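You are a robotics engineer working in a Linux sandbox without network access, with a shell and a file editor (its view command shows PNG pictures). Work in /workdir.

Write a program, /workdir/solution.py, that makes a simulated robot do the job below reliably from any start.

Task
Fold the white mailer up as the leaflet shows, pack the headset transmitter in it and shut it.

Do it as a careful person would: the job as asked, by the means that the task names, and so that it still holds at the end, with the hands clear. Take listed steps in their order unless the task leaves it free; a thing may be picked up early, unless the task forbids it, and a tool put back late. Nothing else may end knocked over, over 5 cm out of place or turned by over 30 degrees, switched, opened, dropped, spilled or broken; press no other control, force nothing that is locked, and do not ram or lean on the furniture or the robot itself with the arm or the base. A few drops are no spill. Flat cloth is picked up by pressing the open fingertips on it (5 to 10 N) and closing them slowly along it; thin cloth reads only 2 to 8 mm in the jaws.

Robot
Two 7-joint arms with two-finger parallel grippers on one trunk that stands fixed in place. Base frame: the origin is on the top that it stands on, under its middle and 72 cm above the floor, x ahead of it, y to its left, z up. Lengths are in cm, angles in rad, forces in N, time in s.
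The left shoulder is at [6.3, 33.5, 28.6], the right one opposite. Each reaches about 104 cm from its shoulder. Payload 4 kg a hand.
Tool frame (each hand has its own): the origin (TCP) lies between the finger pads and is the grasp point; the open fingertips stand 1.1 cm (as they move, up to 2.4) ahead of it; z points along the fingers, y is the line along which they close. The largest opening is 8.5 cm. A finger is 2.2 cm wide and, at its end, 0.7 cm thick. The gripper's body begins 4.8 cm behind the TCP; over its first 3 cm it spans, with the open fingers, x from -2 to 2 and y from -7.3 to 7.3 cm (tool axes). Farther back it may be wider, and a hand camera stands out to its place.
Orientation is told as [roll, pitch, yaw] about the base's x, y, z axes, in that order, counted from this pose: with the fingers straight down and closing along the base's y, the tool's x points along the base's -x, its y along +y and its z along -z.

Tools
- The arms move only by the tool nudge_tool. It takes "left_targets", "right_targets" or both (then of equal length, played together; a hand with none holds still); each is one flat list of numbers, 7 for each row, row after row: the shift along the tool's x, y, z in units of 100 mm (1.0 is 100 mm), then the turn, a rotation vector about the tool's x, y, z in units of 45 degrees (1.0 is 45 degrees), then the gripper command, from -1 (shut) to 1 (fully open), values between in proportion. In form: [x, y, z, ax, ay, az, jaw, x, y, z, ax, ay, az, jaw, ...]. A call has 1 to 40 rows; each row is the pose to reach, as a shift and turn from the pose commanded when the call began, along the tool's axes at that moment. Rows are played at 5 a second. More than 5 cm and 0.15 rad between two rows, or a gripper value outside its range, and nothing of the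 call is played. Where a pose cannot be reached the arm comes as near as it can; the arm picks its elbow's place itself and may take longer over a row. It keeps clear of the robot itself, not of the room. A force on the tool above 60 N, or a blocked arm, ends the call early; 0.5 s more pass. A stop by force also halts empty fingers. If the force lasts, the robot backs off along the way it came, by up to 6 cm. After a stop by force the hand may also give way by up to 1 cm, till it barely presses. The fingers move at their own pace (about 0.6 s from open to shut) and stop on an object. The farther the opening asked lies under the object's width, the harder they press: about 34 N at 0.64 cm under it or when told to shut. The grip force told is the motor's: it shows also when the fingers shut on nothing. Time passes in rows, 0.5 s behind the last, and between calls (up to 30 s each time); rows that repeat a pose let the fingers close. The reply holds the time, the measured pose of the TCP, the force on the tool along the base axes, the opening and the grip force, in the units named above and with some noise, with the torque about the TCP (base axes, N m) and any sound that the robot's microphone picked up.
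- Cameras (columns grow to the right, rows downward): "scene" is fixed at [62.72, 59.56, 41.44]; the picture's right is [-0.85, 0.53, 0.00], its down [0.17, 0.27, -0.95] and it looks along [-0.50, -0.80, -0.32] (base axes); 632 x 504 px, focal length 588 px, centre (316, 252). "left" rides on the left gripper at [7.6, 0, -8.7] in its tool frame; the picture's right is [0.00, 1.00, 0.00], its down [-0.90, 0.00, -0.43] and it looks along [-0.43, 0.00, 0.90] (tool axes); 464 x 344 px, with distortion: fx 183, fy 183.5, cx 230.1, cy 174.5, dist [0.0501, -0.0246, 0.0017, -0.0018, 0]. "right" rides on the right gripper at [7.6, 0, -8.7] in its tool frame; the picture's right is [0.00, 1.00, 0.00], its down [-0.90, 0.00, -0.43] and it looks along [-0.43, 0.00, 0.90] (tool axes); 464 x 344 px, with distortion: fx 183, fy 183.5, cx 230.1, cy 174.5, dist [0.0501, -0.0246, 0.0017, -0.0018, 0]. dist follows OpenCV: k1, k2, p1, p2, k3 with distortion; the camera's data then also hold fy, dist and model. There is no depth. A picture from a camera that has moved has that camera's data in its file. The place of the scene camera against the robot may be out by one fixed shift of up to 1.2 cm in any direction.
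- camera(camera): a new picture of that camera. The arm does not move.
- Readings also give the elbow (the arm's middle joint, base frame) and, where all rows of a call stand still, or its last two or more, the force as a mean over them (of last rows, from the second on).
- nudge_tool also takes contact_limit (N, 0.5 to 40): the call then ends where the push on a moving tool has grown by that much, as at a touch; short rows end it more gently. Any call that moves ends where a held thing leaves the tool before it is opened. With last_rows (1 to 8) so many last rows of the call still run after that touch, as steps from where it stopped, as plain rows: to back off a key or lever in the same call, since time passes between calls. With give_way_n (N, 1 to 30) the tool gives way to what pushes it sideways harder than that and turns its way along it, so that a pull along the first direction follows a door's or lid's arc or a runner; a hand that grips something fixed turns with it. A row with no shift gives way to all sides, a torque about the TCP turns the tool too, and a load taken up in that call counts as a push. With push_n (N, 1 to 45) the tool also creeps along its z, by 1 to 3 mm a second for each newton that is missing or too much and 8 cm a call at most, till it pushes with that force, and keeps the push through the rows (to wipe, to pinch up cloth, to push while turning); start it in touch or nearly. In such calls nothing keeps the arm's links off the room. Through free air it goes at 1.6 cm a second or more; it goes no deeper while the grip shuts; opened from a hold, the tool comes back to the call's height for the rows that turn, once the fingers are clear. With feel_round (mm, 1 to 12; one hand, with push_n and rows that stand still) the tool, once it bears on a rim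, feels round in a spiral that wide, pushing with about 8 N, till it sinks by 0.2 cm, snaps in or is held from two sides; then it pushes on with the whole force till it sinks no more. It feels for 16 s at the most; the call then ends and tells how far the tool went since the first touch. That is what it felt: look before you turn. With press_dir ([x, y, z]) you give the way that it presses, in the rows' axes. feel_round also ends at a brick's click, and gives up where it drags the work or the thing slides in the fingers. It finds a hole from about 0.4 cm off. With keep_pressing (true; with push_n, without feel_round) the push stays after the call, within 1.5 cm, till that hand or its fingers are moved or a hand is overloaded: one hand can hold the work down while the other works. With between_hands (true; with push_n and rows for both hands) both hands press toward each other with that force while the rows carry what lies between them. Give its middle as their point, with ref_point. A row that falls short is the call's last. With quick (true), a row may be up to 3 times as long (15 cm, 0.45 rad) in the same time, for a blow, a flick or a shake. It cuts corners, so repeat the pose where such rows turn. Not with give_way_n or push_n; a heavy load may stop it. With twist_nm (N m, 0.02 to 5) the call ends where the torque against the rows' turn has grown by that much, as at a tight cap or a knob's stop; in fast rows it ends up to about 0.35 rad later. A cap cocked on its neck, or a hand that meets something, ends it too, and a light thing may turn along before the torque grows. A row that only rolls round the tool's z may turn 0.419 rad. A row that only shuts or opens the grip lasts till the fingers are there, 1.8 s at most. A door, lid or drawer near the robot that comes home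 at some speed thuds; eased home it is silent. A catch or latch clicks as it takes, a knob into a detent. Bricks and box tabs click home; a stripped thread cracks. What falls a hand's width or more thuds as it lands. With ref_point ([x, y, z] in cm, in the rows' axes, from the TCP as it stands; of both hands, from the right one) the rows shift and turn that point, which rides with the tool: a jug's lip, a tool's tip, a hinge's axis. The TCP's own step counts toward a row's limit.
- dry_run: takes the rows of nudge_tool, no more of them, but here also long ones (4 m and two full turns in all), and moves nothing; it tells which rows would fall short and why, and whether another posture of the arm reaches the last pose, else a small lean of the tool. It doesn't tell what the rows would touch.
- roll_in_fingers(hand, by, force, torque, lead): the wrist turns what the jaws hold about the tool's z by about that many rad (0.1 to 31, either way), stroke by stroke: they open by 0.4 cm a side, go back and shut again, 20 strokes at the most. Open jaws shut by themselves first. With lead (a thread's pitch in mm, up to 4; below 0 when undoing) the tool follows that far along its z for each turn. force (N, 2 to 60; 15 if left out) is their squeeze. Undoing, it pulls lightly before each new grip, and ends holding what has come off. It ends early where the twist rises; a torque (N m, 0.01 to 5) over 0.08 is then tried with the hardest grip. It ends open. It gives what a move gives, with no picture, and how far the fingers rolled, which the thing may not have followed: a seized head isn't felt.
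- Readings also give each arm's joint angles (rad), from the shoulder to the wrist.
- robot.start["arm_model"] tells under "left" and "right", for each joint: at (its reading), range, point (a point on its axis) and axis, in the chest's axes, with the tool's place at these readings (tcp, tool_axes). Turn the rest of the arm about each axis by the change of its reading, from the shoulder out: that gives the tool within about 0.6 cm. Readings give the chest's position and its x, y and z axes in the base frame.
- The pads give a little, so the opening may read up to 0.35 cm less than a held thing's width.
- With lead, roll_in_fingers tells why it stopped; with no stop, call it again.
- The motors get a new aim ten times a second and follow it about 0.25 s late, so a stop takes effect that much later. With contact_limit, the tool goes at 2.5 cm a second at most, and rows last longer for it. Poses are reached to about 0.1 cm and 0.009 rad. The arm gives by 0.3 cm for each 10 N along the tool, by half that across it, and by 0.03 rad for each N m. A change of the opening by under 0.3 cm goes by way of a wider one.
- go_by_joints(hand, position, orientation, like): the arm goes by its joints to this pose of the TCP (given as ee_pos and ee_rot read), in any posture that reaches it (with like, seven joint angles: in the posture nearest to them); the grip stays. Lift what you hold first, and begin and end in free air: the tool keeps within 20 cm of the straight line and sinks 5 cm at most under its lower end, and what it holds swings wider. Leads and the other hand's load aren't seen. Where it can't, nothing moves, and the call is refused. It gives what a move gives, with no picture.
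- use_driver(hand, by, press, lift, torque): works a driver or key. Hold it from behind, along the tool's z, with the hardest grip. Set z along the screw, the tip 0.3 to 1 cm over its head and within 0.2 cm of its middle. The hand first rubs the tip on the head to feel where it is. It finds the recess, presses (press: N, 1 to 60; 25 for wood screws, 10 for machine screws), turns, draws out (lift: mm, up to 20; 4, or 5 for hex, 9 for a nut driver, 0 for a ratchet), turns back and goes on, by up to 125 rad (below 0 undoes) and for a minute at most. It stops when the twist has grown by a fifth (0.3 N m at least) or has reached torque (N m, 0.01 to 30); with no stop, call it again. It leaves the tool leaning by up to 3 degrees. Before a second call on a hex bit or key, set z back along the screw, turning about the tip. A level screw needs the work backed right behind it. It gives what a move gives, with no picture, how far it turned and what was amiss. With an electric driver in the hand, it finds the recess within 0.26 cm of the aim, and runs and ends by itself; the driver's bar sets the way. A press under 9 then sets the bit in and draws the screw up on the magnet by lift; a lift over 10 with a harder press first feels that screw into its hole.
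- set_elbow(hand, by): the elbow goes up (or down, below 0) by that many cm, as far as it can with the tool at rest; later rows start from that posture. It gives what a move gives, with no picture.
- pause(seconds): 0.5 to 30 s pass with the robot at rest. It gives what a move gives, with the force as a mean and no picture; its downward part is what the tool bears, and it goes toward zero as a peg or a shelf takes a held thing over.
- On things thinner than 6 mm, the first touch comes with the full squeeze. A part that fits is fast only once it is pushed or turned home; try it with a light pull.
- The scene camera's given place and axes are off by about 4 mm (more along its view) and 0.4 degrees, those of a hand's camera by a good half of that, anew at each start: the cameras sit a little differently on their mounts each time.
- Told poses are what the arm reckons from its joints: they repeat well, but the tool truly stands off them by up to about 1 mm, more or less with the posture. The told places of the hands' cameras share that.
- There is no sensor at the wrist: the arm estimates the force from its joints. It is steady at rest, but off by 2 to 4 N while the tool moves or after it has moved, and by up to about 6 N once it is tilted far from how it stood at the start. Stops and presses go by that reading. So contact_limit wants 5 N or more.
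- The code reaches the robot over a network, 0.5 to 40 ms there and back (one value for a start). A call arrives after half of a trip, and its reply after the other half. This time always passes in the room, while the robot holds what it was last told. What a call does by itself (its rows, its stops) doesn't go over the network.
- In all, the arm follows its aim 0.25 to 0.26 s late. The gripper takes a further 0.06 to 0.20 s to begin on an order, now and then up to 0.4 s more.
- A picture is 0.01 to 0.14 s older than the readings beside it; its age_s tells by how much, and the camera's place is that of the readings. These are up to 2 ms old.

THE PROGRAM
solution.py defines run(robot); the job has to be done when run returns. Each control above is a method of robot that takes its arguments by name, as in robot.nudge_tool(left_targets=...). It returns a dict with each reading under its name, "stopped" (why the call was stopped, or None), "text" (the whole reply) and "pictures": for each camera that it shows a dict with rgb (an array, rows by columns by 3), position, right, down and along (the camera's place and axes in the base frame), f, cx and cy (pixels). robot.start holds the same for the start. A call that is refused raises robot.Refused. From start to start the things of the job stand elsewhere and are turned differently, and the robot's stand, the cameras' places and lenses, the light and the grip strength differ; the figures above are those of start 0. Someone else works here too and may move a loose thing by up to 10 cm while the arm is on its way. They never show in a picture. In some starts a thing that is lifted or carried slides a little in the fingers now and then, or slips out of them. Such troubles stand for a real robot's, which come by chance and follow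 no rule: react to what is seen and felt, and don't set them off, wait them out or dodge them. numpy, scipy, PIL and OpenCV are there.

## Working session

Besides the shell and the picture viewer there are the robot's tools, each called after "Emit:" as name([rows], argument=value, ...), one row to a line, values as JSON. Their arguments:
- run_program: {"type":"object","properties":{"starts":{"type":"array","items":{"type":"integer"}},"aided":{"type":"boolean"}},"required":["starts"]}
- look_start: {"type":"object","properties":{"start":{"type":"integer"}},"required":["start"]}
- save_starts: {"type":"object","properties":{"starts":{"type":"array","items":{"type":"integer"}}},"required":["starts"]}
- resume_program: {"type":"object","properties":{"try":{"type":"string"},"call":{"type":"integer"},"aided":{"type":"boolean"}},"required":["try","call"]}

Start 0 reads:
time: 0.0
left_ee_pos: [58.71, -3.05, 26.59]
left_ee_rot: [0.0, 0.0, 0.0]
left_contact_force: [0.0, 0.0, 0.0]
left_wrist_torque: [0.0, 0.0, 0.0]
left_finger_gap: 8.52
left_gripper_force: 0.0
left_joint angles: [0.574, 0.887, -0.087, 0.614, 0.068, 1.644, 2.519]
left_elbow: [33.68, 15.81, 55.19]
right_ee_pos: [46.46, -42.07, 24.81]
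right_ee_rot: [0.002, 0.0, 0.0]
right_contact_force: [0.0, 0.0, 0.0]
right_wrist_torque: [0.0, 0.0, 0.0]
right_finger_gap: 8.52
right_gripper_force: 0.0
right_joint angles: [0.508, 0.442, 1.061, 1.71, -0.408, 1.234, -2.492]
right_elbow: [22.5, -24.79, 66.39]
chest position: [0.01, 0.03, 28.56]
chest axes: [[1.0, -0.0002, 0.0], [0.0002, 1.0, 0.0], [0.0, 0.0, 1.0]]
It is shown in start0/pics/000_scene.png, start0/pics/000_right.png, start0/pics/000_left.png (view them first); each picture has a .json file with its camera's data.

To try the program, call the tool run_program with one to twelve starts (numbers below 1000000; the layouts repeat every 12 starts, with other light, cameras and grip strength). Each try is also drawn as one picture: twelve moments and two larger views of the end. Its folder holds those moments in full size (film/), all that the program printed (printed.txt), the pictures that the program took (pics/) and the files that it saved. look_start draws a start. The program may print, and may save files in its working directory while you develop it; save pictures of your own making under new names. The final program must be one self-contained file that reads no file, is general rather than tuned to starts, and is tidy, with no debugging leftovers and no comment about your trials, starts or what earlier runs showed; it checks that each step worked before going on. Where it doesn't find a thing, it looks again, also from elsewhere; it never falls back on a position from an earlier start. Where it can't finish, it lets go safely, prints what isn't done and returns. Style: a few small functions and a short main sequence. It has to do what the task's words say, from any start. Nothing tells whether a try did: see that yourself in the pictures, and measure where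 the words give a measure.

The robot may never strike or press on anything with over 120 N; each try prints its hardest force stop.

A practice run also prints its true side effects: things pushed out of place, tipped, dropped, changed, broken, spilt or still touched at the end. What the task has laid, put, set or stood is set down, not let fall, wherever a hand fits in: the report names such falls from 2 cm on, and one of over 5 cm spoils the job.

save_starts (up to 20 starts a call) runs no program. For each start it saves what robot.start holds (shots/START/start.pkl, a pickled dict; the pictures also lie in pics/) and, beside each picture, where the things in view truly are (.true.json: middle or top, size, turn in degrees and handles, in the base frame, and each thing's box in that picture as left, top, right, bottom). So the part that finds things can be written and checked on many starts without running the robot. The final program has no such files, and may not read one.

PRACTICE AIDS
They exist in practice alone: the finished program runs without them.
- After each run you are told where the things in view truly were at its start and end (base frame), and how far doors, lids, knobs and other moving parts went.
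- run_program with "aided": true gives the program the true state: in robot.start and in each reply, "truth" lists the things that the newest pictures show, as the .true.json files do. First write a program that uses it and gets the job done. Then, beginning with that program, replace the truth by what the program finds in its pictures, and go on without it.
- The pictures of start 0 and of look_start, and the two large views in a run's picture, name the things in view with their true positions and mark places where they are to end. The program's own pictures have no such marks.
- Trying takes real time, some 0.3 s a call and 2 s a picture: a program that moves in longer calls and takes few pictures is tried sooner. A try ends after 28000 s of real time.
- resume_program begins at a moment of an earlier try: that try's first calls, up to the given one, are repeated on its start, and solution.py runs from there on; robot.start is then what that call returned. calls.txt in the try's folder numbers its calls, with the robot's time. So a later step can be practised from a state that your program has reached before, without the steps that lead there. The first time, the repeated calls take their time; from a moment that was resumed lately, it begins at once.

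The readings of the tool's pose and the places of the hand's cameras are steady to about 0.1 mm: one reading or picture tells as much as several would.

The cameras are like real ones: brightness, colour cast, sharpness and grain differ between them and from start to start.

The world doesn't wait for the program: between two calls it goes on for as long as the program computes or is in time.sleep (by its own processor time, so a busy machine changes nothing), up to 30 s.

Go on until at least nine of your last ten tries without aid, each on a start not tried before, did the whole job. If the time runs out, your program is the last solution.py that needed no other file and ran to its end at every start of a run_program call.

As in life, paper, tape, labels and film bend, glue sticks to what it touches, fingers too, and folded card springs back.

```bash
cd /workdir; ls -laR . | head -50; cat start0/pics/*.json; nproc; free -g; python3 -c "import sys; print(sys.version)"
```

```text
.:
total 16
drwxr-xr-x  4 agent agent 4096 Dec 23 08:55 .
drwxr-xr-x 22 root  root  4096 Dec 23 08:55 ..
drwxr-xr-x  2 agent agent 4096 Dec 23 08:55 pics
drwxr-xr-x  3 agent agent 4096 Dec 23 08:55 start0

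./pics:
total 8
drwxr-xr-x 2 agent agent 4096 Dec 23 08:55 .
drwxr-xr-x 4 agent agent 4096 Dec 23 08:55 ..

./start0:
total 12
drwxr-xr-x 3 agent agent 4096 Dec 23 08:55 .
drwxr-xr-x 4 agent agent 4096 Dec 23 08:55 ..
drwxr-xr-x 2 agent agent 4096 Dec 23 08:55 pics

./start0/pics:
total 836
drwxr-xr-x 2 agent agent   4096 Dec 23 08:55 .
drwxr-xr-x 3 agent agent   4096 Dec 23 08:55 ..
-rw-r--r-- 1 agent agent    273 Jan  1  1970 000_left.json
-rw-r--r-- 1 agent agent 161901 Jan  1  1970 000_left.png
-rw-r--r-- 1 agent agent    271 Jan  1  1970 000_right.json
-rw-r--r-- 1 agent agent 182683 Jan  1  1970 000_right.png
-rw-r--r-- 1 agent agent    195 Jan  1  1970 000_scene.json
-rw-r--r-- 1 agent agent 486077 Jan  1  1970 000_scene.png
{"position": [51.24, -3.01, 35.26], "right": [-0.0002, 1.0, -0.0003], "down": [0.9027, 0.0003, 0.4302], "along": [0.4302, -0.0001, -0.9027], "f": 183.0, "cx": 230.1, "cy": 174.5, "fy": 183.5, "dist": [0.0501, -0.0246, 0.0017, -0.0018, 0], "model": "radial", "age_s": 0.014}{"position": [38.78, -42.01, 33.45], "right": [0.0005, 1.0, 0.0023], "down": [0.9026, -0.0015, 0.4303], "along": [0.4303, 0.0019, -0.9026], "f": 183.0, "cx": 230.1, "cy": 174.5, "fy": 183.5, "dist": [0.0501, -0.0246, 0.0017, -0.0018, 0], "model": "radial", "age_s": 0.04}{"position": [62.72, 59.56, 41.44], "right": [-0.8482, 0.5297, 0.0], "down": [0.1715, 0.2746, -0.9461], "along": [-0.5012, -0.8025, -0.3237], "f": 588.5, "cx": 316.0, "cy": 252.0, "age_s": 0.062}2
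               total        used        free      shared  buff/cache   available
Mem:               3           0           3           0           0           3
Swap:              0           0           0
3.13.15 (main, Aug  5 2026, 12:25:43) [GCC 15.3.0]
```

View /workdir/start0/pics/000_scene.png

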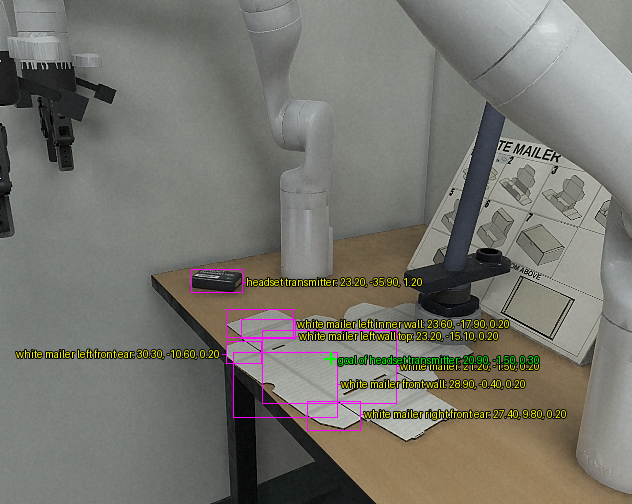

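View /workdir/start0/pics/000_right.png

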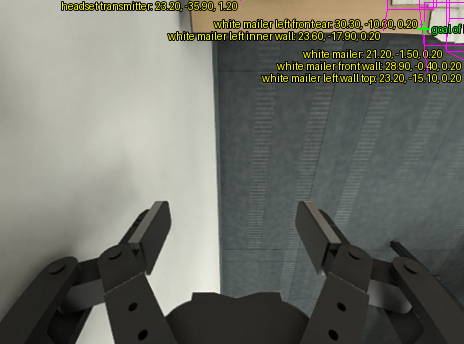

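View /workdir/start0/pics/000_left.png

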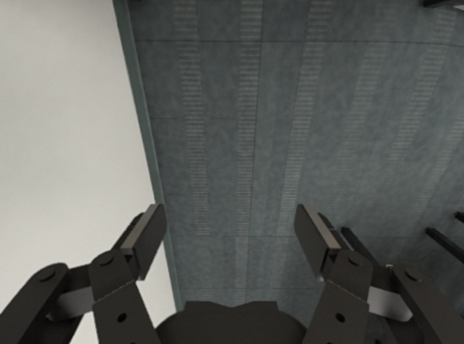

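Emit:
save_starts(starts=[0,1,2,3,4,5,6,7,8,9,10,11])

```text
shots/0: start.pkl, pics/000_scene.true.json, pics/000_right.true.json, pics/000_left.true.json
shots/1: start.pkl, pics/000_scene.true.json, pics/000_right.true.json, pics/000_left.true.json
shots/2: start.pkl, pics/000_scene.true.json, pics/000_right.true.json, pics/000_left.true.json
shots/3: start.pkl, pics/000_scene.true.json, pics/000_right.true.json, pics/000_left.true.json
shots/4: start.pkl, pics/000_scene.true.json, pics/000_right.true.json, pics/000_left.true.json
shots/5: start.pkl, pics/000_scene.true.json, pics/000_right.true.json, pics/000_left.true.json
shots/6: start.pkl, pics/000_scene.true.json, pics/000_right.true.json, pics/000_left.true.json
shots/7: start.pkl, pics/000_scene.true.json, pics/000_right.true.json, pics/000_left.true.json
shots/8: start.pkl, pics/000_scene.true.json, pics/000_right.true.json, pics/000_left.true.json
shots/9: start.pkl, pics/000_scene.true.json, pics/000_right.true.json, pics/000_left.true.json
shots/10: start.pkl, pics/000_scene.true.json, pics/000_right.true.json, pics/000_left.true.json
shots/11: start.pkl, pics/000_scene.true.json, pics/000_right.true.json, pics/000_left.true.json
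```

```bash
cd /workdir; ls -R shots | head -40; cat shots/0/pics/*scene*.true.json; python3 -c "
import pickle
d=pickle.load(open('shots/0/start.pkl','rb'))
for k,v in d.items():
    if k!='pictures': print(k, v)
"
```

```text
shots:
0
1
10
11
2
3
4
5
6
7
8
9

shots/0:
pics
start.pkl

shots/0/pics:
000_left.json
000_left.png
000_left.true.json
000_right.json
000_right.png
000_right.true.json
000_scene.json
000_scene.png
000_scene.true.json

shots/1:
pics
start.pkl

shots/1/pics:
000_left.json
000_left.png
000_left.true.json
000_right.json
000_right.png
000_right.true.json
{"time_s": 0.0, "things": [{"name": "white mailer", "centre": [21.2, -1.5, 0.2], "size": [16.6, 10.5, 0.3], "yaw": 98.0, "tilt": 0, "foot_top_z": [0.0, 0.3], "box": [262, 330, 396, 403]}, {"name": "headset transmitter", "centre": [23.2, -35.9, 1.2], "size": [8.5, 4.8, 2.4], "yaw": 133.0, "tilt": 0, "foot_top_z": [0.0, 2.4], "box": [191, 269, 242, 292]}, {"name": "white mailer inside", "top": [20.9, -1.5, 0.3], "size": [12.2, 7.8], "yaw": 98.0}, {"name": "white mailer left front ear", "centre": [30.3, -10.6, 0.2], "handles": [[30.1, -12.4, 0.2]], "moves": "turns", "axis": [-0.99, -0.14, 0.0], "pivot": [30.2, -8.3, 0.2], "now": -0.0, "shut_open": [90.0, 0.0], "box": [226, 341, 261, 363]}, {"name": "white mailer front wall", "centre": [28.9, -0.4, 0.2], "moves": "turns", "axis": [0.14, -0.99, 0.0], "pivot": [26.4, -0.7, 0.2], "now": 0.0, "shut_open": [90.0, 0.0], "box": [233, 352, 337, 417]}, {"name": "white mailer left inner wall", "centre": [23.6, -17.9, 0.2], "handles": [[23.8, -19.6, 0.2]], "moves": "turns", "axis": [-0.99, -0.14, 0.0], "pivot": [23.2, -15.4, 0.2], "now": 0.0, "shut_open": [90.0, 0.0], "box": [226, 309, 293, 337]}, {"name": "white mailer right front ear", "centre": [27.4, 9.8, 0.2],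 "handles": [[26.8, 11.5, 0.2]], "moves": "turns", "axis": [0.99, 0.14, 0.0], "pivot": [27.9, 7.5, 0.2], "now": -0.0, "shut_open": [90.0, 0.0], "box": [307, 401, 360, 430]}, {"name": "white mailer left wall top", "centre": [23.2, -15.1, 0.2], "moves": "turns", "axis": [-0.99, -0.14, 0.0], "pivot": [23.1, -14.8, 0.2], "now": 0.0, "shut_open": [90.0, 0.0], "box": [241, 319, 295, 338]}]}stopped None
text time: 0.0
left_ee_pos: [58.71, -3.05, 26.59]
left_ee_rot: [0.0, 0.0, 0.0]
left_contact_force: [0.0, 0.0, 0.0]
left_wrist_torque: [0.0, 0.0, 0.0]
left_finger_gap: 8.52
left_gripper_force: 0.0
left_joint angles: [0.574, 0.887, -0.087, 0.614, 0.068, 1.644, 2.519]
left_elbow: [33.68, 15.81, 55.19]
right_ee_pos: [46.46, -42.07, 24.81]
right_ee_rot: [0.002, 0.0, 0.0]
right_contact_force: [0.0, 0.0, 0.0]
right_wrist_torque: [0.0, 0.0, 0.0]
right_finger_gap: 8.52
right_gripper_force: 0.0
right_joint angles: [0.508, 0.442, 1.061, 1.71, -0.408, 1.234, -2.492]
right_elbow: [22.5, -24.79, 66.39]
chest position: [0.01, 0.03, 28.56]
chest axes: [[1.0, -0.0002, 0.0], [0.0002, 1.0, 0.0], [0.0, 0.0, 1.0]]
time 0.0
left_ee_pos [58.71, -3.05, 26.59]
left_ee_rot [0.0, 0.0, 0.0]
left_contact_force [0.0, 0.0, 0.0]
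left_wrist_torque [0.0, 0.0, 0.0]
left_finger_gap 8.52
left_gripper_force 0.0
left_joint angles [0.574, 0.887, -0.087, 0.614, 0.068, 1.644, 2.519]
left_elbow [33.68, 15.81, 55.19]
right_ee_pos [46.46, -42.07, 24.81]
right_ee_rot [0.002, 0.0, 0.0]
right_contact_force [0.0, 0.0, 0.0]
right_wrist_torque [0.0, 0.0, 0.0]
right_finger_gap 8.52
right_gripper_force 0.0
right_joint angles [0.508, 0.442, 1.061, 1.71, -0.408, 1.234, -2.492]
right_elbow [22.5, -24.79, 66.39]
chest position [0.01, 0.03, 28.56]
chest axes [[1.0, -0.0002, 0.0], [0.0002, 1.0, 0.0], [0.0, 0.0, 1.0]]
arm_model {'left': {'at': [0.57334, 0.88628, -0.08657, 0.61366, 0.06737, 1.6434, 2.51781], 'range': [[-3.05433, 3.05433], [-2.19911, 2.19911], [-3.05433, 3.05433], [0.03491, 2.53073], [-3.05433, 3.05433], [-2.04204, 2.04204], [-3.05433, 3.05433]], 'point': [[6.0, 33.0, -12.83], [6.29, 33.45, 0.0], [20.33, 25.15, 13.31], [33.65, 15.79, 26.65], [50.15, 3.14, 28.2], [58.72, -3.04, 28.97], [58.71, -3.05, 12.23]], 'axis': [[0.0, 0.0, -1.0], [0.5425, 0.8401, 0.0], [0.6508, -0.4203, 0.6323], [0.5864, 0.8073, -0.067], [0.8098, -0.5822, 0.0724], [0.5837, 0.8119, 0.0], [-0.0001, 0.0001, -1.0]], 'slides': [False, False, False, False, False, False, False], 'tcp': [58.71, -3.05, -1.98], 'tool_axes': [[-1.0, -0.0005, 0.0001], [-0.0005, 1.0, 0.0001], [-0.0001, 0.0001, -1.0]]}, 'right': {'at': [0.50876, 0.4407, 1.06029, 1.7099, -0.40771, 1.2343, -2.49198], 'range': [[-3.05433, 3.05433], [-2.19911, 2.19911], [-3.05433, 3.05433], [0.03491, 2.53073], [-3.05433, 3.05433], [-2.04204, 2.04204], [-3.05433, 3.05433]], 'point': [[6.0, -33.0, -12.83], [6.26, -33.47, 0.0], [14.41, -29.66, 19.03], [22.54, -24.77, 37.82], [38.49, -36.14, 30.67], [46.46, -42.17, 27.16], [46.47, -42.11, 10.41]], 'axis': [[0.0, 0.0, 1.0], [-0.4871, 0.8734,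 0.0], [-0.3726, -0.2078, -0.9044], [0.4513, 0.8111, -0.3722], [-0.7514, 0.5703, 0.3317], [0.6051, 0.7961, 0.002], [0.0001, -0.0025, 1.0]], 'slides': [False, False, False, False, False, False, False], 'tcp': [46.46, -42.07, -3.79], 'tool_axes': [[-1.0, 0.0003, 0.0001], [0.0003, 1.0, 0.0025], [-0.0001, 0.0025, -1.0]]}}
```

```bash
cd /workdir; python3 -c "
import json,pickle
for s in range(12):
    d=pickle.load(open(f'shots/{s}/start.pkl','rb'))
    print('---',s,d['left_ee_pos'],d['left_ee_rot'],d['right_ee_pos'],d['right_ee_rot'],d['chest position'],d['chest axes'])
    print(open(f'shots/{s}/pics/000_scene.json').read())
    t=json.load(open(f'shots/{s}/pics/000_scene.true.json'))
    for th in t['things']:
        th.pop('box',None)
        if 'moves' in th: print('    ',th['name'][13:],th['centre'],th['axis'],th['pivot'],th.get('handles'),th['shut_open'])
        else: print('  ',th)
"
python3 -c "
from PIL import Image
ims=[Image.open(f'/workdir/shots/{s}/pics/000_scene.png') for s in range(12)]
for k in range(2):
    W=Image.new('RGB',(632*3,504*2))
    for i in range(6): W.paste(ims[k*6+i],((i%3)*632,(i//3)*504))
    W.save(f'/tmp/m{k}.png')
"
```

```text
--- 0 [58.71, -3.05, 26.59] [0.0, 0.0, 0.0] [46.46, -42.07, 24.81] [0.002, 0.0, 0.0] [0.01, 0.03, 28.56] [[1.0, -0.0002, 0.0], [0.0002, 1.0, 0.0], [0.0, 0.0, 1.0]]
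{"position": [62.72, 59.56, 41.44], "right": [-0.8482, 0.5297, 0.0], "down": [0.1715, 0.2746, -0.9461], "along": [-0.5012, -0.8025, -0.3237], "f": 588.5, "cx": 316.0, "cy": 252.0, "age_s": 0.062}
   {'name': 'white mailer', 'centre': [21.2, -1.5, 0.2], 'size': [16.6, 10.5, 0.3], 'yaw': 98.0, 'tilt': 0, 'foot_top_z': [0.0, 0.3]}
   {'name': 'headset transmitter', 'centre': [23.2, -35.9, 1.2], 'size': [8.5, 4.8, 2.4], 'yaw': 133.0, 'tilt': 0, 'foot_top_z': [0.0, 2.4]}
   {'name': 'white mailer inside', 'top': [20.9, -1.5, 0.3], 'size': [12.2, 7.8], 'yaw': 98.0}
     left front ear [30.3, -10.6, 0.2] [-0.99, -0.14, 0.0] [30.2, -8.3, 0.2] [[30.1, -12.4, 0.2]] [90.0, 0.0]
     front wall [28.9, -0.4, 0.2] [0.14, -0.99, 0.0] [26.4, -0.7, 0.2] None [90.0, 0.0]
     left inner wall [23.6, -17.9, 0.2] [-0.99, -0.14, 0.0] [23.2, -15.4, 0.2] [[23.8, -19.6, 0.2]] [90.0, 0.0]
     right front ear [27.4, 9.8, 0.2] [0.99, 0.14, 0.0] [27.9, 7.5, 0.2] [[26.8, 11.5, 0.2]] [90.0, 0.0]
     left wall top [23.2, -15.1, 0.2] [-0.99, -0.14, 0.0] [23.1, -14.8, 0.2] None [90.0, 0.0]
--- 1 [37.6, -1.28, 23.55] [0.0, 0.0, 0.0] [31.02, -33.96, 24.51] [0.0, 0.0, 0.002] [0.0, 0.01, 28.58] [[1.0, 0.0, 0.0], [0.0, 1.0, 0.0], [0.0, 0.0, 1.0]]
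{"position": [55.49, 51.81, 48.37], "right": [-0.8275, 0.5615, 0.0], "down": [0.2525, 0.3721, -0.8932], "along": [-0.5015, -0.7391, -0.4497], "f": 561.2, "cx": 316.0, "cy": 252.0, "age_s": 0.078}
   {'name': 'white mailer', 'centre': [17.0, 0.8, 0.2], 'size': [16.6, 10.5, 0.3], 'yaw': 96.0, 'tilt': 0, 'foot_top_z': [0.0, 0.3]}
   {'name': 'headset transmitter', 'centre': [17.5, -33.5, 1.2], 'size': [8.5, 4.8, 2.4], 'yaw': -142.0, 'tilt': 0, 'foot_top_z': [0.0, 2.4]}
   {'name': 'white mailer inside', 'top': [16.6, 0.7, 0.3], 'size': [12.2, 7.8], 'yaw': 96.0}
     front wall [24.7, 1.7, 0.2] [0.11, -0.99, 0.0] [22.2, 1.4, 0.2] None [90.0, 0.0]
     left front ear [25.7, -8.6, 0.2] [-0.99, -0.11, 0.0] [25.7, -6.3, 0.2] [[25.5, -10.4, 0.2]] [90.0, 0.0]
     right front ear [23.4, 11.8, 0.2] [0.99, 0.11, 0.0] [23.9, 9.6, 0.2] [[22.8, 13.6, 0.2]] [90.0, 0.0]
     left outer wall [18.2, -10.0, 0.2] [-0.99, -0.11, 0.0] [17.9, -7.5, 0.2] None [90.0, 0.0]
     left wall top [18.5, -12.9, 0.2] [-0.99, -0.11, 0.0] [18.5, -12.6, 0.2] None [90.0, 0.0]
     left inner wall [18.8, -15.7, 0.2] [-0.99, -0.11, 0.0] [18.5, -13.2, 0.2] [[19.0, -17.4, 0.2]] [90.0, 0.0]
     right outer wall [15.7, 11.6, 0.2] [0.99, 0.11, 0.0] [16.0, 9.1, 0.2] None [90.0, 0.0]
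     right wall top [15.4, 14.5, 0.2] [0.99, 0.11, 0.0] [15.5, 14.1, 0.2] None [90.0, 0.0]
     back wall [9.2, -0.1, 0.2] [-0.11, 0.99, 0.0] [11.7, 0.2, 0.2] None [90.0, 0.0]
     left back ear [10.5, -10.3, 0.2] [-0.99, -0.11, 0.0] [10.0, -8.0, 0.2] [[11.1, -12.0, 0.2]] [90.0, 0.0]
     right inner wall [15.1, 17.3, 0.2] [0.99, 0.11, 0.0] [15.4, 14.8, 0.2] [[14.9, 19.0, 0.2]] [90.0, 0.0]
     right back ear [8.2, 10.1, 0.2] [0.99, 0.11, 0.0] [8.2, 7.8, 0.2] [[8.4, 11.9, 0.2]] [90.0, 0.0]
     lid [1.6, -0.9, 0.2] [-0.11, 0.99, 0.0] [6.7, -0.4, 0.2] None [90.0, 0.0]
--- 2 [54.29, -2.66, 30.07] [0.0, 0.0, 0.0] [29.28, -35.5, 29.19] [0.0, 0.0, -0.003] [0.01, -0.0, 28.57] [[1.0, -0.0002, 0.0], [0.0002, 1.0, 0.0], [0.0, 0.0, 1.0]]
{"position": [109.62, 66.26, 39.8], "right": [-0.6563, 0.7545, 0.0], "down": [0.1449, 0.126, -0.9814], "along": [-0.7405, -0.6441, -0.192], "f": 692.4, "cx": 316.0, "cy": 252.0, "age_s": 0.04}
   {'name': 'white mailer', 'centre': [14.5, -3.6, 0.2], 'size': [16.6, 10.5, 0.3], 'yaw': 67.0, 'tilt': 0, 'foot_top_z': [0.0, 0.3]}
   {'name': 'headset transmitter', 'centre': [17.6, -33.8, 1.2], 'size': [8.5, 4.8, 2.4], 'yaw': -89.0, 'tilt': 0, 'foot_top_z': [0.0, 2.4]}
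   {'name': 'white mailer inside', 'top': [14.2, -3.5, 0.3], 'size': [12.2, 7.8], 'yaw': 67.0}
     left front ear [17.7, -16.1, 0.2] [-0.92, 0.38, 0.0] [18.7, -14.0, 0.2] [[16.6, -17.6, 0.2]] [90.0, 0.0]
     left inner wall [8.2, -19.0, 0.2] [-0.92, 0.38, 0.0] [9.1, -16.7, 0.2] [[7.5, -20.6, 0.2]] [90.0, 0.0]
     left wall top [9.2, -16.4, 0.2] [-0.92, 0.38, 0.0] [9.4, -16.0, 0.2] None [90.0, 0.0]
     left outer wall [10.4, -13.7, 0.2] [-0.92, 0.38, 0.0] [11.3, -11.3, 0.2] None [90.0, 0.0]
     front wall [21.7, -6.6, 0.2] [-0.38, -0.92, 0.0] [19.4, -5.7, 0.2] None [90.0, 0.0]
     right front ear [25.6, 2.9, 0.2] [0.92, -0.38, 0.0] [24.9, 0.7, 0.2] [[25.9, 4.7, 0.2]] [90.0, 0.0]
--- 3 [45.33, -7.61, 34.16] [0.002, 0.0, 0.002] [25.29, -38.39, 27.95] [0.0, 0.0, 0.0] [-0.0, 0.0, 28.57] [[1.0, 0.0, 0.0], [0.0, 1.0, 0.0], [0.0, 0.0, 1.0]]
{"position": [98.22, 62.8, 41.23], "right": [-0.7066, 0.7076, 0.0], "down": [0.161, 0.1608, -0.9738], "along": [-0.6891, -0.688, -0.2275], "f": 692.4, "cx": 316.0, "cy": 252.0, "age_s": 0.04}
   {'name': 'white mailer', 'centre': [16.2, -5.4, 0.2], 'size': [16.6, 10.5, 0.3], 'yaw': 100.0, 'tilt': 0, 'foot_top_z': [0.0, 0.3]}
   {'name': 'headset transmitter', 'centre': [20.7, -36.6, 1.2], 'size': [8.5, 4.8, 2.4], 'yaw': -54.0, 'tilt': 0, 'foot_top_z': [0.0, 2.4]}
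   {'name': 'white mailer inside', 'top': [15.8, -5.5, 0.3], 'size': [12.2, 7.8], 'yaw': 100.0}
     left inner wall [19.0, -21.8, 0.2] [-0.99, -0.17, 0.0] [18.6, -19.3, 0.2] [[19.3, -23.5, 0.2]] [90.0, 0.0]
     left wall top [18.6, -19.0, 0.2] [-0.99, -0.17, 0.0] [18.5, -18.6, 0.2] None [90.0, 0.0]
     left outer wall [18.1, -16.1, 0.2] [-0.99, -0.17, 0.0] [17.6, -13.6, 0.2] None [90.0, 0.0]
     left front ear [25.5, -14.2, 0.2] [-0.99, -0.17, 0.0] [25.3, -11.9, 0.2] [[25.4, -16.0, 0.2]] [90.0, 0.0]
     left back ear [10.4, -16.8, 0.2] [-0.99, -0.17, 0.0] [9.8, -14.6, 0.2] [[11.1, -18.5, 0.2]] [90.0, 0.0]
     front wall [23.8, -4.0, 0.2] [0.17, -0.99, 0.0] [21.3, -4.5, 0.2] None [90.0, 0.0]
     left lid wing [2.4, -17.0, 0.2] [-0.99, -0.17, 0.0] [2.4, -15.1, 0.2] [[1.6, -18.7, 0.2]] [90.0, 0.0]
     right front ear [22.0, 6.0, 0.2] [0.99, 0.17, 0.0] [22.6, 3.8, 0.2] [[21.3, 7.7, 0.2]] [90.0, 0.0]
--- 4 [54.35, -2.19, 31.44] [0.002, -0.002, 0.0] [25.06, -38.56, 33.43] [0.0, 0.0, 0.0] [-0.01, 0.01, 28.58] [[1.0, 0.0, 0.0], [0.0, 1.0, 0.0], [0.0, 0.0, 1.0]]
{"position": [64.86, 51.19, 36.02], "right": [-0.7897, 0.6135, 0.0], "down": [0.1611, 0.2073, -0.9649], "along": [-0.592, -0.762, -0.2625], "f": 692.4, "cx": 316.0, "cy": 252.0, "age_s": 0.083}
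   {'name': 'white mailer', 'centre': [19.5, -6.4, 0.2], 'size': [16.6, 10.5, 0.3], 'yaw': 114.0, 'tilt': 0, 'foot_top_z': [0.0, 0.3]}
   {'name': 'headset transmitter', 'centre': [21.3, -31.1, 1.2], 'size': [8.5, 4.8, 2.4], 'yaw': 177.0, 'tilt': 0, 'foot_top_z': [0.0, 2.4]}
   {'name': 'white mailer inside', 'top': [19.1, -6.5, 0.3], 'size': [12.2, 7.8], 'yaw': 114.0}
     left inner wall [26.3, -21.5, 0.2] [-0.91, -0.41, 0.0] [25.3, -19.2, 0.2] [[27.0, -23.1, 0.2]] [90.0, 0.0]
     left wall top [25.1, -18.9, 0.2] [-0.91, -0.41, 0.0] [25.0, -18.6, 0.2] None [90.0, 0.0]
     left back ear [16.7, -18.9, 0.2] [-0.91, -0.41, 0.0] [15.6, -16.9, 0.2] [[17.8, -20.3, 0.2]] [90.0, 0.0]
     left outer wall [23.9, -16.3, 0.2] [-0.91, -0.41, 0.0] [22.9, -14.0, 0.2] None [90.0, 0.0]
     left front ear [30.7, -12.6, 0.2] [-0.91, -0.41, 0.0] [29.9, -10.4, 0.2] [[31.0, -14.4, 0.2]] [90.0, 0.0]
     left lid wing [9.0, -21.0, 0.2] [-0.91, -0.41, 0.0] [8.5, -19.2, 0.2] [[8.6, -22.9, 0.2]] [90.0, 0.0]
     front wall [26.5, -3.2, 0.2] [0.41, -0.91, 0.0] [24.2, -4.2, 0.2] None [90.0, 0.0]
--- 5 [37.71, -0.86, 23.66] [0.0, 0.0, 0.002] [25.71, -38.14, 27.48] [-0.002, 0.0, 0.003] [0.01, 0.01, 28.58] [[1.0, 0.0, 0.0], [0.0, 1.0, 0.0], [0.0, 0.0, 1.0]]
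{"position": [73.25, 81.09, 53.87], "right": [-0.8432, 0.5376, 0.0], "down": [0.1795, 0.2816, -0.9426], "along": [-0.5068, -0.7948, -0.334], "f": 692.4, "cx": 316.0, "cy": 252.0, "age_s": 0.082}
   {'name': 'white mailer', 'centre': [17.4, -9.5, 0.2], 'size': [16.6, 10.5, 0.3], 'yaw': 95.0, 'tilt': 0, 'foot_top_z': [0.0, 0.3]}
   {'name': 'headset transmitter', 'centre': [16.7, -32.1, 1.2], 'size': [8.5, 4.8, 2.4], 'yaw': -180.0, 'tilt': 0, 'foot_top_z': [0.0, 2.4]}
   {'name': 'white mailer inside', 'top': [17.0, -9.5, 0.3], 'size': [12.2, 7.8], 'yaw': 95.0}
     right front ear [24.1, 1.4, 0.2] [1.0, 0.1, 0.0] [24.5, -0.8, 0.2] [[23.5, 3.2, 0.2]] [90.0, 0.0]
     front wall [25.1, -8.8, 0.2] [0.1, -1.0, 0.0] [22.6, -9.0, 0.2] None [90.0, 0.0]
     left inner wall [19.0, -26.0, 0.2] [-1.0, -0.1, 0.0] [18.8, -23.5, 0.2] [[19.2, -27.8, 0.2]] [90.0, 0.0]
     right outer wall [16.4, 1.3, 0.2] [1.0, 0.1, 0.0] [16.6, -1.2, 0.2] None [90.0, 0.0]
     left wall top [18.7, -23.2, 0.2] [-1.0, -0.1, 0.0] [18.7, -22.9, 0.2] None [90.0, 0.0]
     left front ear [26.0, -19.0, 0.2] [-1.0, -0.1, 0.0] [26.0, -16.7, 0.2] [[25.8, -20.8, 0.2]] [90.0, 0.0]
     right wall top [16.1, 4.2, 0.2] [1.0, 0.1, 0.0] [16.1, 3.9, 0.2] None [90.0, 0.0]
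     right inner wall [15.8, 7.0, 0.2] [1.0, 0.1, 0.0] [16.1, 4.5, 0.2] [[15.7, 8.8, 0.2]] [90.0, 0.0]
     left outer wall [18.5, -20.4, 0.2] [-1.0, -0.1, 0.0] [18.2, -17.8, 0.2] None [90.0, 0.0]
     left back ear [10.8, -20.4, 0.2] [-1.0, -0.1, 0.0] [10.3, -18.2, 0.2] [[11.3, -22.2, 0.2]] [90.0, 0.0]
     right back ear [8.8, 0.0, 0.2] [1.0, 0.1, 0.0] [8.8, -2.3, 0.2] [[9.0, 1.8, 0.2]] [90.0, 0.0]
     back wall [9.6, -10.2, 0.2] [-0.1, 1.0, 0.0] [12.2, -10.0, 0.2] None [90.0, 0.0]
     left lid wing [2.8, -20.0, 0.2] [-1.0, -0.1, 0.0] [2.9, -18.1, 0.2] [[1.8, -21.6, 0.2]] [90.0, 0.0]
--- 6 [54.28, -2.96, 32.78] [0.0, 0.0, 0.0] [30.62, -34.27, 29.22] [0.002, -0.002, 0.0] [-0.0, 0.0, 28.57] [[1.0, -0.0002, 0.0], [0.0002, 1.0, 0.0], [0.0, 0.0, 1.0]]
{"position": [47.72, -27.02, 99.64], "right": [0.5958, 0.8031, 0.0], "down": [0.7255, -0.5383, -0.4289], "along": [-0.3444, 0.2555, -0.9034], "f": 590.4, "cx": 316.0, "cy": 252.0, "age_s": 0.101}
   {'name': 'white mailer', 'centre': [13.2, 0.2, 0.2], 'size': [16.6, 10.5, 0.3], 'yaw': 85.0, 'tilt': 0, 'foot_top_z': [0.0, 0.3]}
   {'name': 'headset transmitter', 'centre': [17.8, -25.1, 1.2], 'size': [8.5, 4.8, 2.4], 'yaw': 36.0, 'tilt': 0, 'foot_top_z': [0.0, 2.4]}
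   {'name': 'white mailer inside', 'top': [12.8, 0.2, 0.3], 'size': [12.2, 7.8], 'yaw': 85.0}
     left front ear [19.9, -10.7, 0.2] [-1.0, 0.09, 0.0] [20.3, -8.5, 0.2] [[19.4, -12.5, 0.2]] [90.0, 0.0]
     left inner wall [11.7, -16.3, 0.2] [-1.0, 0.09, 0.0] [11.9, -13.8, 0.2] [[11.5, -18.1, 0.2]] [90.0, 0.0]
     left wall top [12.0, -13.5, 0.2] [-1.0, 0.09, 0.0] [12.0, -13.2, 0.2] None [90.0, 0.0]
     left outer wall [12.2, -10.6, 0.2] [-1.0, 0.09, 0.0] [12.5, -8.1, 0.2] None [90.0, 0.0]
--- 7 [37.55, -1.99, 23.82] [-0.002, 0.002, 0.0] [21.71, -30.7, 29.35] [0.002, 0.0, 0.0] [-0.0, -0.0, 28.59] [[1.0, -0.0002, 0.0], [0.0002, 1.0, 0.0], [0.0, 0.0, 1.0]]
{"position": [25.42, 146.61, 61.41], "right": [-0.9931, 0.117, 0.0], "down": [0.0326, 0.2769, -0.9603], "along": [-0.1124, -0.9537, -0.2788], "f": 692.4, "cx": 316.0, "cy": 252.0, "age_s": 0.079}
   {'name': 'white mailer', 'centre': [16.4, -8.0, 0.2], 'size': [16.6, 10.5, 0.3], 'yaw': 83.0, 'tilt': 0, 'foot_top_z': [0.0, 0.3]}
   {'name': 'headset transmitter', 'centre': [-0.4, -22.9, 1.2], 'size': [8.5, 4.8, 2.4], 'yaw': 37.0, 'tilt': 0, 'foot_top_z': [0.0, 2.4]}
   {'name': 'white mailer inside', 'top': [16.0, -7.9, 0.3], 'size': [12.2, 7.8], 'yaw': 83.0}
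     right front ear [25.3, 1.3, 0.2] [0.99, -0.12, 0.0] [25.2, -0.9, 0.2] [[25.1, 3.1, 0.2]] [90.0, 0.0]
     front wall [24.2, -8.9, 0.2] [-0.12, -0.99, 0.0] [21.7, -8.6, 0.2] None [90.0, 0.0]
     left inner wall [14.5, -24.5, 0.2] [-0.99, 0.12, 0.0] [14.8, -22.0, 0.2] [[14.3, -26.2, 0.2]] [90.0, 0.0]
     right outer wall [17.7, 2.9, 0.2] [0.99, -0.12, 0.0] [17.4, 0.3, 0.2] None [90.0, 0.0]
     left wall top [14.8, -21.7, 0.2] [-0.99, 0.12, 0.0] [14.9, -21.3, 0.2] None [90.0, 0.0]
     left front ear [22.9, -19.1, 0.2] [-0.99, 0.12, 0.0] [23.3, -16.8, 0.2] [[22.3, -20.8, 0.2]] [90.0, 0.0]
     right wall top [18.0, 5.7, 0.2] [0.99, -0.12, 0.0] [18.0, 5.4, 0.2] None [90.0, 0.0]
     left outer wall [15.2, -18.8, 0.2] [-0.99, 0.12, 0.0] [15.5, -16.2, 0.2] None [90.0, 0.0]
     right inner wall [18.4, 8.5, 0.2] [0.99, -0.12, 0.0] [18.1, 6.0, 0.2] [[18.6, 10.2, 0.2]] [90.0, 0.0]
     left back ear [7.6, -17.3, 0.2] [-0.99, 0.12, 0.0] [7.7, -15.0, 0.2] [[7.8, -19.1, 0.2]] [90.0, 0.0]
     right back ear [10.0, 3.1, 0.2] [0.99, -0.12, 0.0] [9.6, 0.9, 0.2] [[10.6, 4.8, 0.2]] [90.0, 0.0]
     back wall [8.7, -7.1, 0.2] [0.12, 0.99, 0.0] [11.2, -7.4, 0.2] None [90.0, 0.0]
     left lid wing [0.0, -15.1, 0.2] [-0.99, 0.12, 0.0] [0.4, -13.3, 0.2] [[-1.3, -16.6, 0.2]] [90.0, 0.0]
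--- 8 [43.53, 14.79, 26.85] [0.0, 0.0, 0.0] [40.38, -22.0, 29.16] [0.0, 0.0, 0.0] [-0.01, -0.01, 28.58] [[1.0, -0.0002, 0.0], [0.0002, 1.0, 0.0], [0.0, 0.0, 1.0]]
{"position": [77.55, 89.89, 37.56], "right": [-0.8469, 0.5318, 0.0], "down": [0.1048, 0.1669, -0.9804], "along": [-0.5214, -0.8303, -0.197], "f": 692.4, "cx": 316.0, "cy": 252.0, "age_s": 0.096}
   {'name': 'white mailer', 'centre': [18.9, 6.0, 0.2], 'size': [16.6, 10.5, 0.3], 'yaw': 76.0, 'tilt': 0, 'foot_top_z': [0.0, 0.3]}
   {'name': 'headset transmitter', 'centre': [16.9, -28.5, 1.2], 'size': [8.5, 4.8, 2.4], 'yaw': -76.0, 'tilt': 0, 'foot_top_z': [0.0, 2.4]}
   {'name': 'white mailer inside', 'top': [18.5, 6.1, 0.3], 'size': [12.2, 7.8], 'yaw': 76.0}
     right front ear [28.9, 14.0, 0.2] [0.97, -0.25, 0.0] [28.5, 11.8, 0.2] [[29.0, 15.9, 0.2]] [90.0, 0.0]
     front wall [26.4, 4.1, 0.2] [-0.25, -0.97, 0.0] [24.0, 4.7, 0.2] None [90.0, 0.0]
     right wall top [22.3, 19.4, 0.2] [0.97, -0.25, 0.0] [22.3, 19.0, 0.2] None [90.0, 0.0]
     right inner wall [23.0, 22.1, 0.2] [0.97, -0.25, 0.0] [22.4, 19.7, 0.2] [[23.5, 23.8, 0.2]] [90.0, 0.0]
     right outer wall [21.6, 16.6, 0.2] [0.97, -0.25, 0.0] [21.0, 14.1, 0.2] None [90.0, 0.0]
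     left front ear [23.8, -5.8, 0.2] [-0.97, 0.25, 0.0] [24.6, -3.7, 0.2] [[23.0, -7.5, 0.2]] [90.0, 0.0]
     right back ear [14.0, 17.8, 0.2] [0.97, -0.25, 0.0] [13.3, 15.7, 0.2] [[14.9, 19.5, 0.2]] [90.0, 0.0]
     left inner wall [14.8, -10.1, 0.2] [-0.97, 0.25, 0.0] [15.4, -7.7, 0.2] [[14.4, -11.8, 0.2]] [90.0, 0.0]
     left wall top [15.5, -7.3, 0.2] [-0.97, 0.25, 0.0] [15.6, -7.0, 0.2] None [90.0, 0.0]
     left outer wall [16.2, -4.6, 0.2] [-0.97, 0.25, 0.0] [16.9, -2.1, 0.2] None [90.0, 0.0]
     back wall [11.3, 7.9, 0.2] [0.25, 0.97, 0.0] [13.8, 7.3, 0.2] None [90.0, 0.0]
--- 9 [54.16, -4.45, 28.6] [0.0, 0.0, 0.0] [26.73, -37.42, 27.84] [0.0, 0.0, 0.0] [0.01, -0.0, 28.59] [[1.0, 0.0, 0.0], [0.0, 1.0, 0.0], [0.0, 0.0, 1.0]]
{"position": [74.25, 83.68, 62.3], "right": [-0.8493, 0.528, 0.0], "down": [0.2037, 0.3276, -0.9226], "along": [-0.4871, -0.7835, -0.3858], "f": 692.4, "cx": 316.0, "cy": 252.0, "age_s": 0.08}
   {'name': 'white mailer', 'centre': [21.0, -10.4, 0.2], 'size': [16.6, 10.5, 0.3], 'yaw': 100.0, 'tilt': 0, 'foot_top_z': [0.0, 0.3]}
   {'name': 'headset transmitter', 'centre': [17.7, -35.4, 1.2], 'size': [8.5, 4.8, 2.4], 'yaw': -111.0, 'tilt': 0, 'foot_top_z': [0.0, 2.4]}
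   {'name': 'white mailer inside', 'top': [20.6, -10.5, 0.3], 'size': [12.2, 7.8], 'yaw': 100.0}
     left inner wall [24.0, -26.7, 0.2] [-0.98, -0.18, 0.0] [23.6, -24.3, 0.2] [[24.3, -28.4, 0.2]] [90.0, 0.0]
     left wall top [23.5, -24.0, 0.2] [-0.98, -0.18, 0.0] [23.5, -23.6, 0.2] None [90.0, 0.0]
     left outer wall [23.0, -21.1, 0.2] [-0.98, -0.18, 0.0] [22.5, -18.6, 0.2] None [90.0, 0.0]
     left front ear [30.4, -19.1, 0.2] [-0.98, -0.18, 0.0] [30.2, -16.8, 0.2] [[30.4, -20.9, 0.2]] [90.0, 0.0]
     left back ear [15.3, -21.9, 0.2] [-0.98, -0.18, 0.0] [14.7, -19.7, 0.2] [[16.0, -23.6, 0.2]] [90.0, 0.0]
     left lid wing [7.4, -22.1, 0.2] [-0.98, -0.18, 0.0] [7.3, -20.2, 0.2] [[6.5, -23.8, 0.2]] [90.0, 0.0]
     front wall [28.7, -9.0, 0.2] [0.18, -0.98, 0.0] [26.2, -9.4, 0.2] None [90.0, 0.0]
     right front ear [26.7, 1.1, 0.2] [0.98, 0.18, 0.0] [27.3, -1.1, 0.2] [[26.0, 2.8, 0.2]] [90.0, 0.0]
     back wall [13.3, -11.8, 0.2] [-0.18, 0.98, 0.0] [15.9, -11.3, 0.2] None [90.0, 0.0]
     lid [5.8, -13.2, 0.2] [-0.18, 0.98, 0.0] [10.8, -12.3, 0.2] None [90.0, 0.0]
--- 10 [37.54, 2.21, 26.46] [0.0, 0.0, 0.0] [31.76, -33.29, 25.51] [0.0, 0.0, 0.002] [-0.02, 0.01, 28.57] [[1.0, 0.0, 0.0], [0.0, 1.0, 0.0], [0.0, 0.0, 1.0]]
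{"position": [61.23, 57.5, 31.88], "right": [-0.8621, 0.5067, 0.0], "down": [0.1038, 0.1766, -0.9788], "along": [-0.4959, -0.8439, -0.2048], "f": 580.0, "cx": 316.0, "cy": 252.0, "age_s": 0.026}
   {'name': 'white mailer', 'centre': [16.1, -0.3, 0.2], 'size': [16.6, 10.5, 0.3], 'yaw': 84.0, 'tilt': 0, 'foot_top_z': [0.0, 0.3]}
   {'name': 'headset transmitter', 'centre': [26.2, -27.1, 1.2], 'size': [8.5, 4.8, 2.4], 'yaw': 91.0, 'tilt': 0, 'foot_top_z': [0.0, 2.4]}
   {'name': 'white mailer inside', 'top': [15.7, -0.3, 0.3], 'size': [12.2, 7.8], 'yaw': 84.0}
     front wall [23.8, -1.1, 0.2] [-0.1, -0.99, 0.0] [21.3, -0.9, 0.2] None [90.0, 0.0]
     right front ear [24.8, 9.1, 0.2] [0.99, -0.1, 0.0] [24.8, 6.8, 0.2] [[24.6, 10.9, 0.2]] [90.0, 0.0]
     left front ear [22.7, -11.3, 0.2] [-0.99, 0.1, 0.0] [23.1, -9.1, 0.2] [[22.1, -13.1, 0.2]] [90.0, 0.0]
     right outer wall [17.2, 10.5, 0.2] [0.99, -0.1, 0.0] [17.0, 8.0, 0.2] None [90.0, 0.0]
     left inner wall [14.4, -16.9, 0.2] [-0.99, 0.1, 0.0] [14.6, -14.4, 0.2] [[14.2, -18.6, 0.2]] [90.0, 0.0]
     right wall top [17.5, 13.4, 0.2] [0.99, -0.1, 0.0] [17.5, 13.0, 0.2] None [90.0, 0.0]
     right inner wall [17.8, 16.2, 0.2] [0.99, -0.1, 0.0] [17.6, 13.7, 0.2] [[18.0, 17.9, 0.2]] [90.0, 0.0]
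     left wall top [14.7, -14.0, 0.2] [-0.99, 0.1, 0.0] [14.7, -13.7, 0.2] None [90.0, 0.0]
     left outer wall [15.0, -11.2, 0.2] [-0.99, 0.1, 0.0] [15.2, -8.6, 0.2] None [90.0, 0.0]
     right back ear [9.5, 10.7, 0.2] [0.99, -0.1, 0.0] [9.1, 8.4, 0.2] [[10.1, 12.4, 0.2]] [90.0, 0.0]
     back wall [8.3, 0.5, 0.2] [0.1, 0.99, 0.0] [10.9, 0.2, 0.2] None [90.0, 0.0]
     left back ear [7.4, -9.7, 0.2] [-0.99, 0.1, 0.0] [7.4, -7.5, 0.2] [[7.6, -11.5, 0.2]] [90.0, 0.0]
--- 11 [37.17, -5.56, 26.65] [0.002, 0.0, 0.002] [29.66, -35.12, 27.41] [0.003, 0.002, 0.002] [-0.02, -0.01, 28.58] [[1.0, 0.0, 0.0], [0.0, 1.0, 0.0], [0.0, 0.0, 1.0]]
{"position": [58.69, 56.32, 38.22], "right": [-0.8131, 0.5822, 0.0], "down": [0.1732, 0.2418, -0.9547], "along": [-0.5558, -0.7763, -0.2974], "f": 593.9, "cx": 316.0, "cy": 252.0, "age_s": 0.097}
   {'name': 'white mailer', 'centre': [18.1, -4.2, 0.2], 'size': [16.6, 10.5, 0.3], 'yaw': 117.0, 'tilt': 0, 'foot_top_z': [0.0, 0.3]}
   {'name': 'headset transmitter', 'centre': [16.3, -29.8, 1.2], 'size': [8.5, 4.8, 2.4], 'yaw': 178.0, 'tilt': 0, 'foot_top_z': [0.0, 2.4]}
   {'name': 'white mailer inside', 'top': [17.7, -4.4, 0.3], 'size': [12.2, 7.8], 'yaw': 117.0}
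     left front ear [29.6, -9.8, 0.2] [-0.89, -0.46, 0.0] [28.7, -7.7, 0.2] [[30.1, -11.6, 0.2]] [90.0, 0.0]
     front wall [25.0, -0.6, 0.2] [0.46, -0.89, 0.0] [22.8, -1.8, 0.2] None [90.0, 0.0]
     left outer wall [23.1, -13.9, 0.2] [-0.89, -0.46, 0.0] [21.9, -11.6, 0.2] None [90.0, 0.0]
     left wall top [24.4, -16.4, 0.2] [-0.89, -0.46, 0.0] [24.2, -16.1, 0.2] None [90.0, 0.0]
     left inner wall [25.7, -19.0, 0.2] [-0.89, -0.46, 0.0] [24.5, -16.7, 0.2] [[26.5, -20.5, 0.2]] [90.0, 0.0]
     right front ear [20.2, 8.5, 0.2] [0.89, 0.46, 0.0] [21.5, 6.5, 0.2] [[19.1, 9.9, 0.2]] [90.0, 0.0]
     left back ear [15.9, -16.8, 0.2] [-0.89, -0.46, 0.0] [14.7, -14.9, 0.2] [[17.1, -18.2, 0.2]] [90.0, 0.0]
     back wall [11.1, -7.7, 0.2] [-0.46, 0.89, 0.0] [13.4, -6.6, 0.2] None [90.0, 0.0]
     right outer wall [13.1, 5.5, 0.2] [0.89, 0.46, 0.0] [14.3, 3.2, 0.2] None [90.0, 0.0]
     left lid wing [8.4, -19.3, 0.2] [-0.89, -0.46, 0.0] [7.8, -17.6, 0.2] [[8.1, -21.2, 0.2]] [90.0, 0.0]
     right wall top [11.8, 8.1, 0.2] [0.89, 0.46, 0.0] [12.0, 7.8, 0.2] None [90.0, 0.0]
     right inner wall [10.5, 10.6, 0.2] [0.89, 0.46, 0.0] [11.7, 8.4, 0.2] [[9.7, 12.1, 0.2]] [90.0, 0.0]
     right back ear [6.6, 1.5, 0.2] [0.89, 0.46, 0.0] [7.4, -0.7, 0.2] [[6.1, 3.2, 0.2]] [90.0, 0.0]
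```

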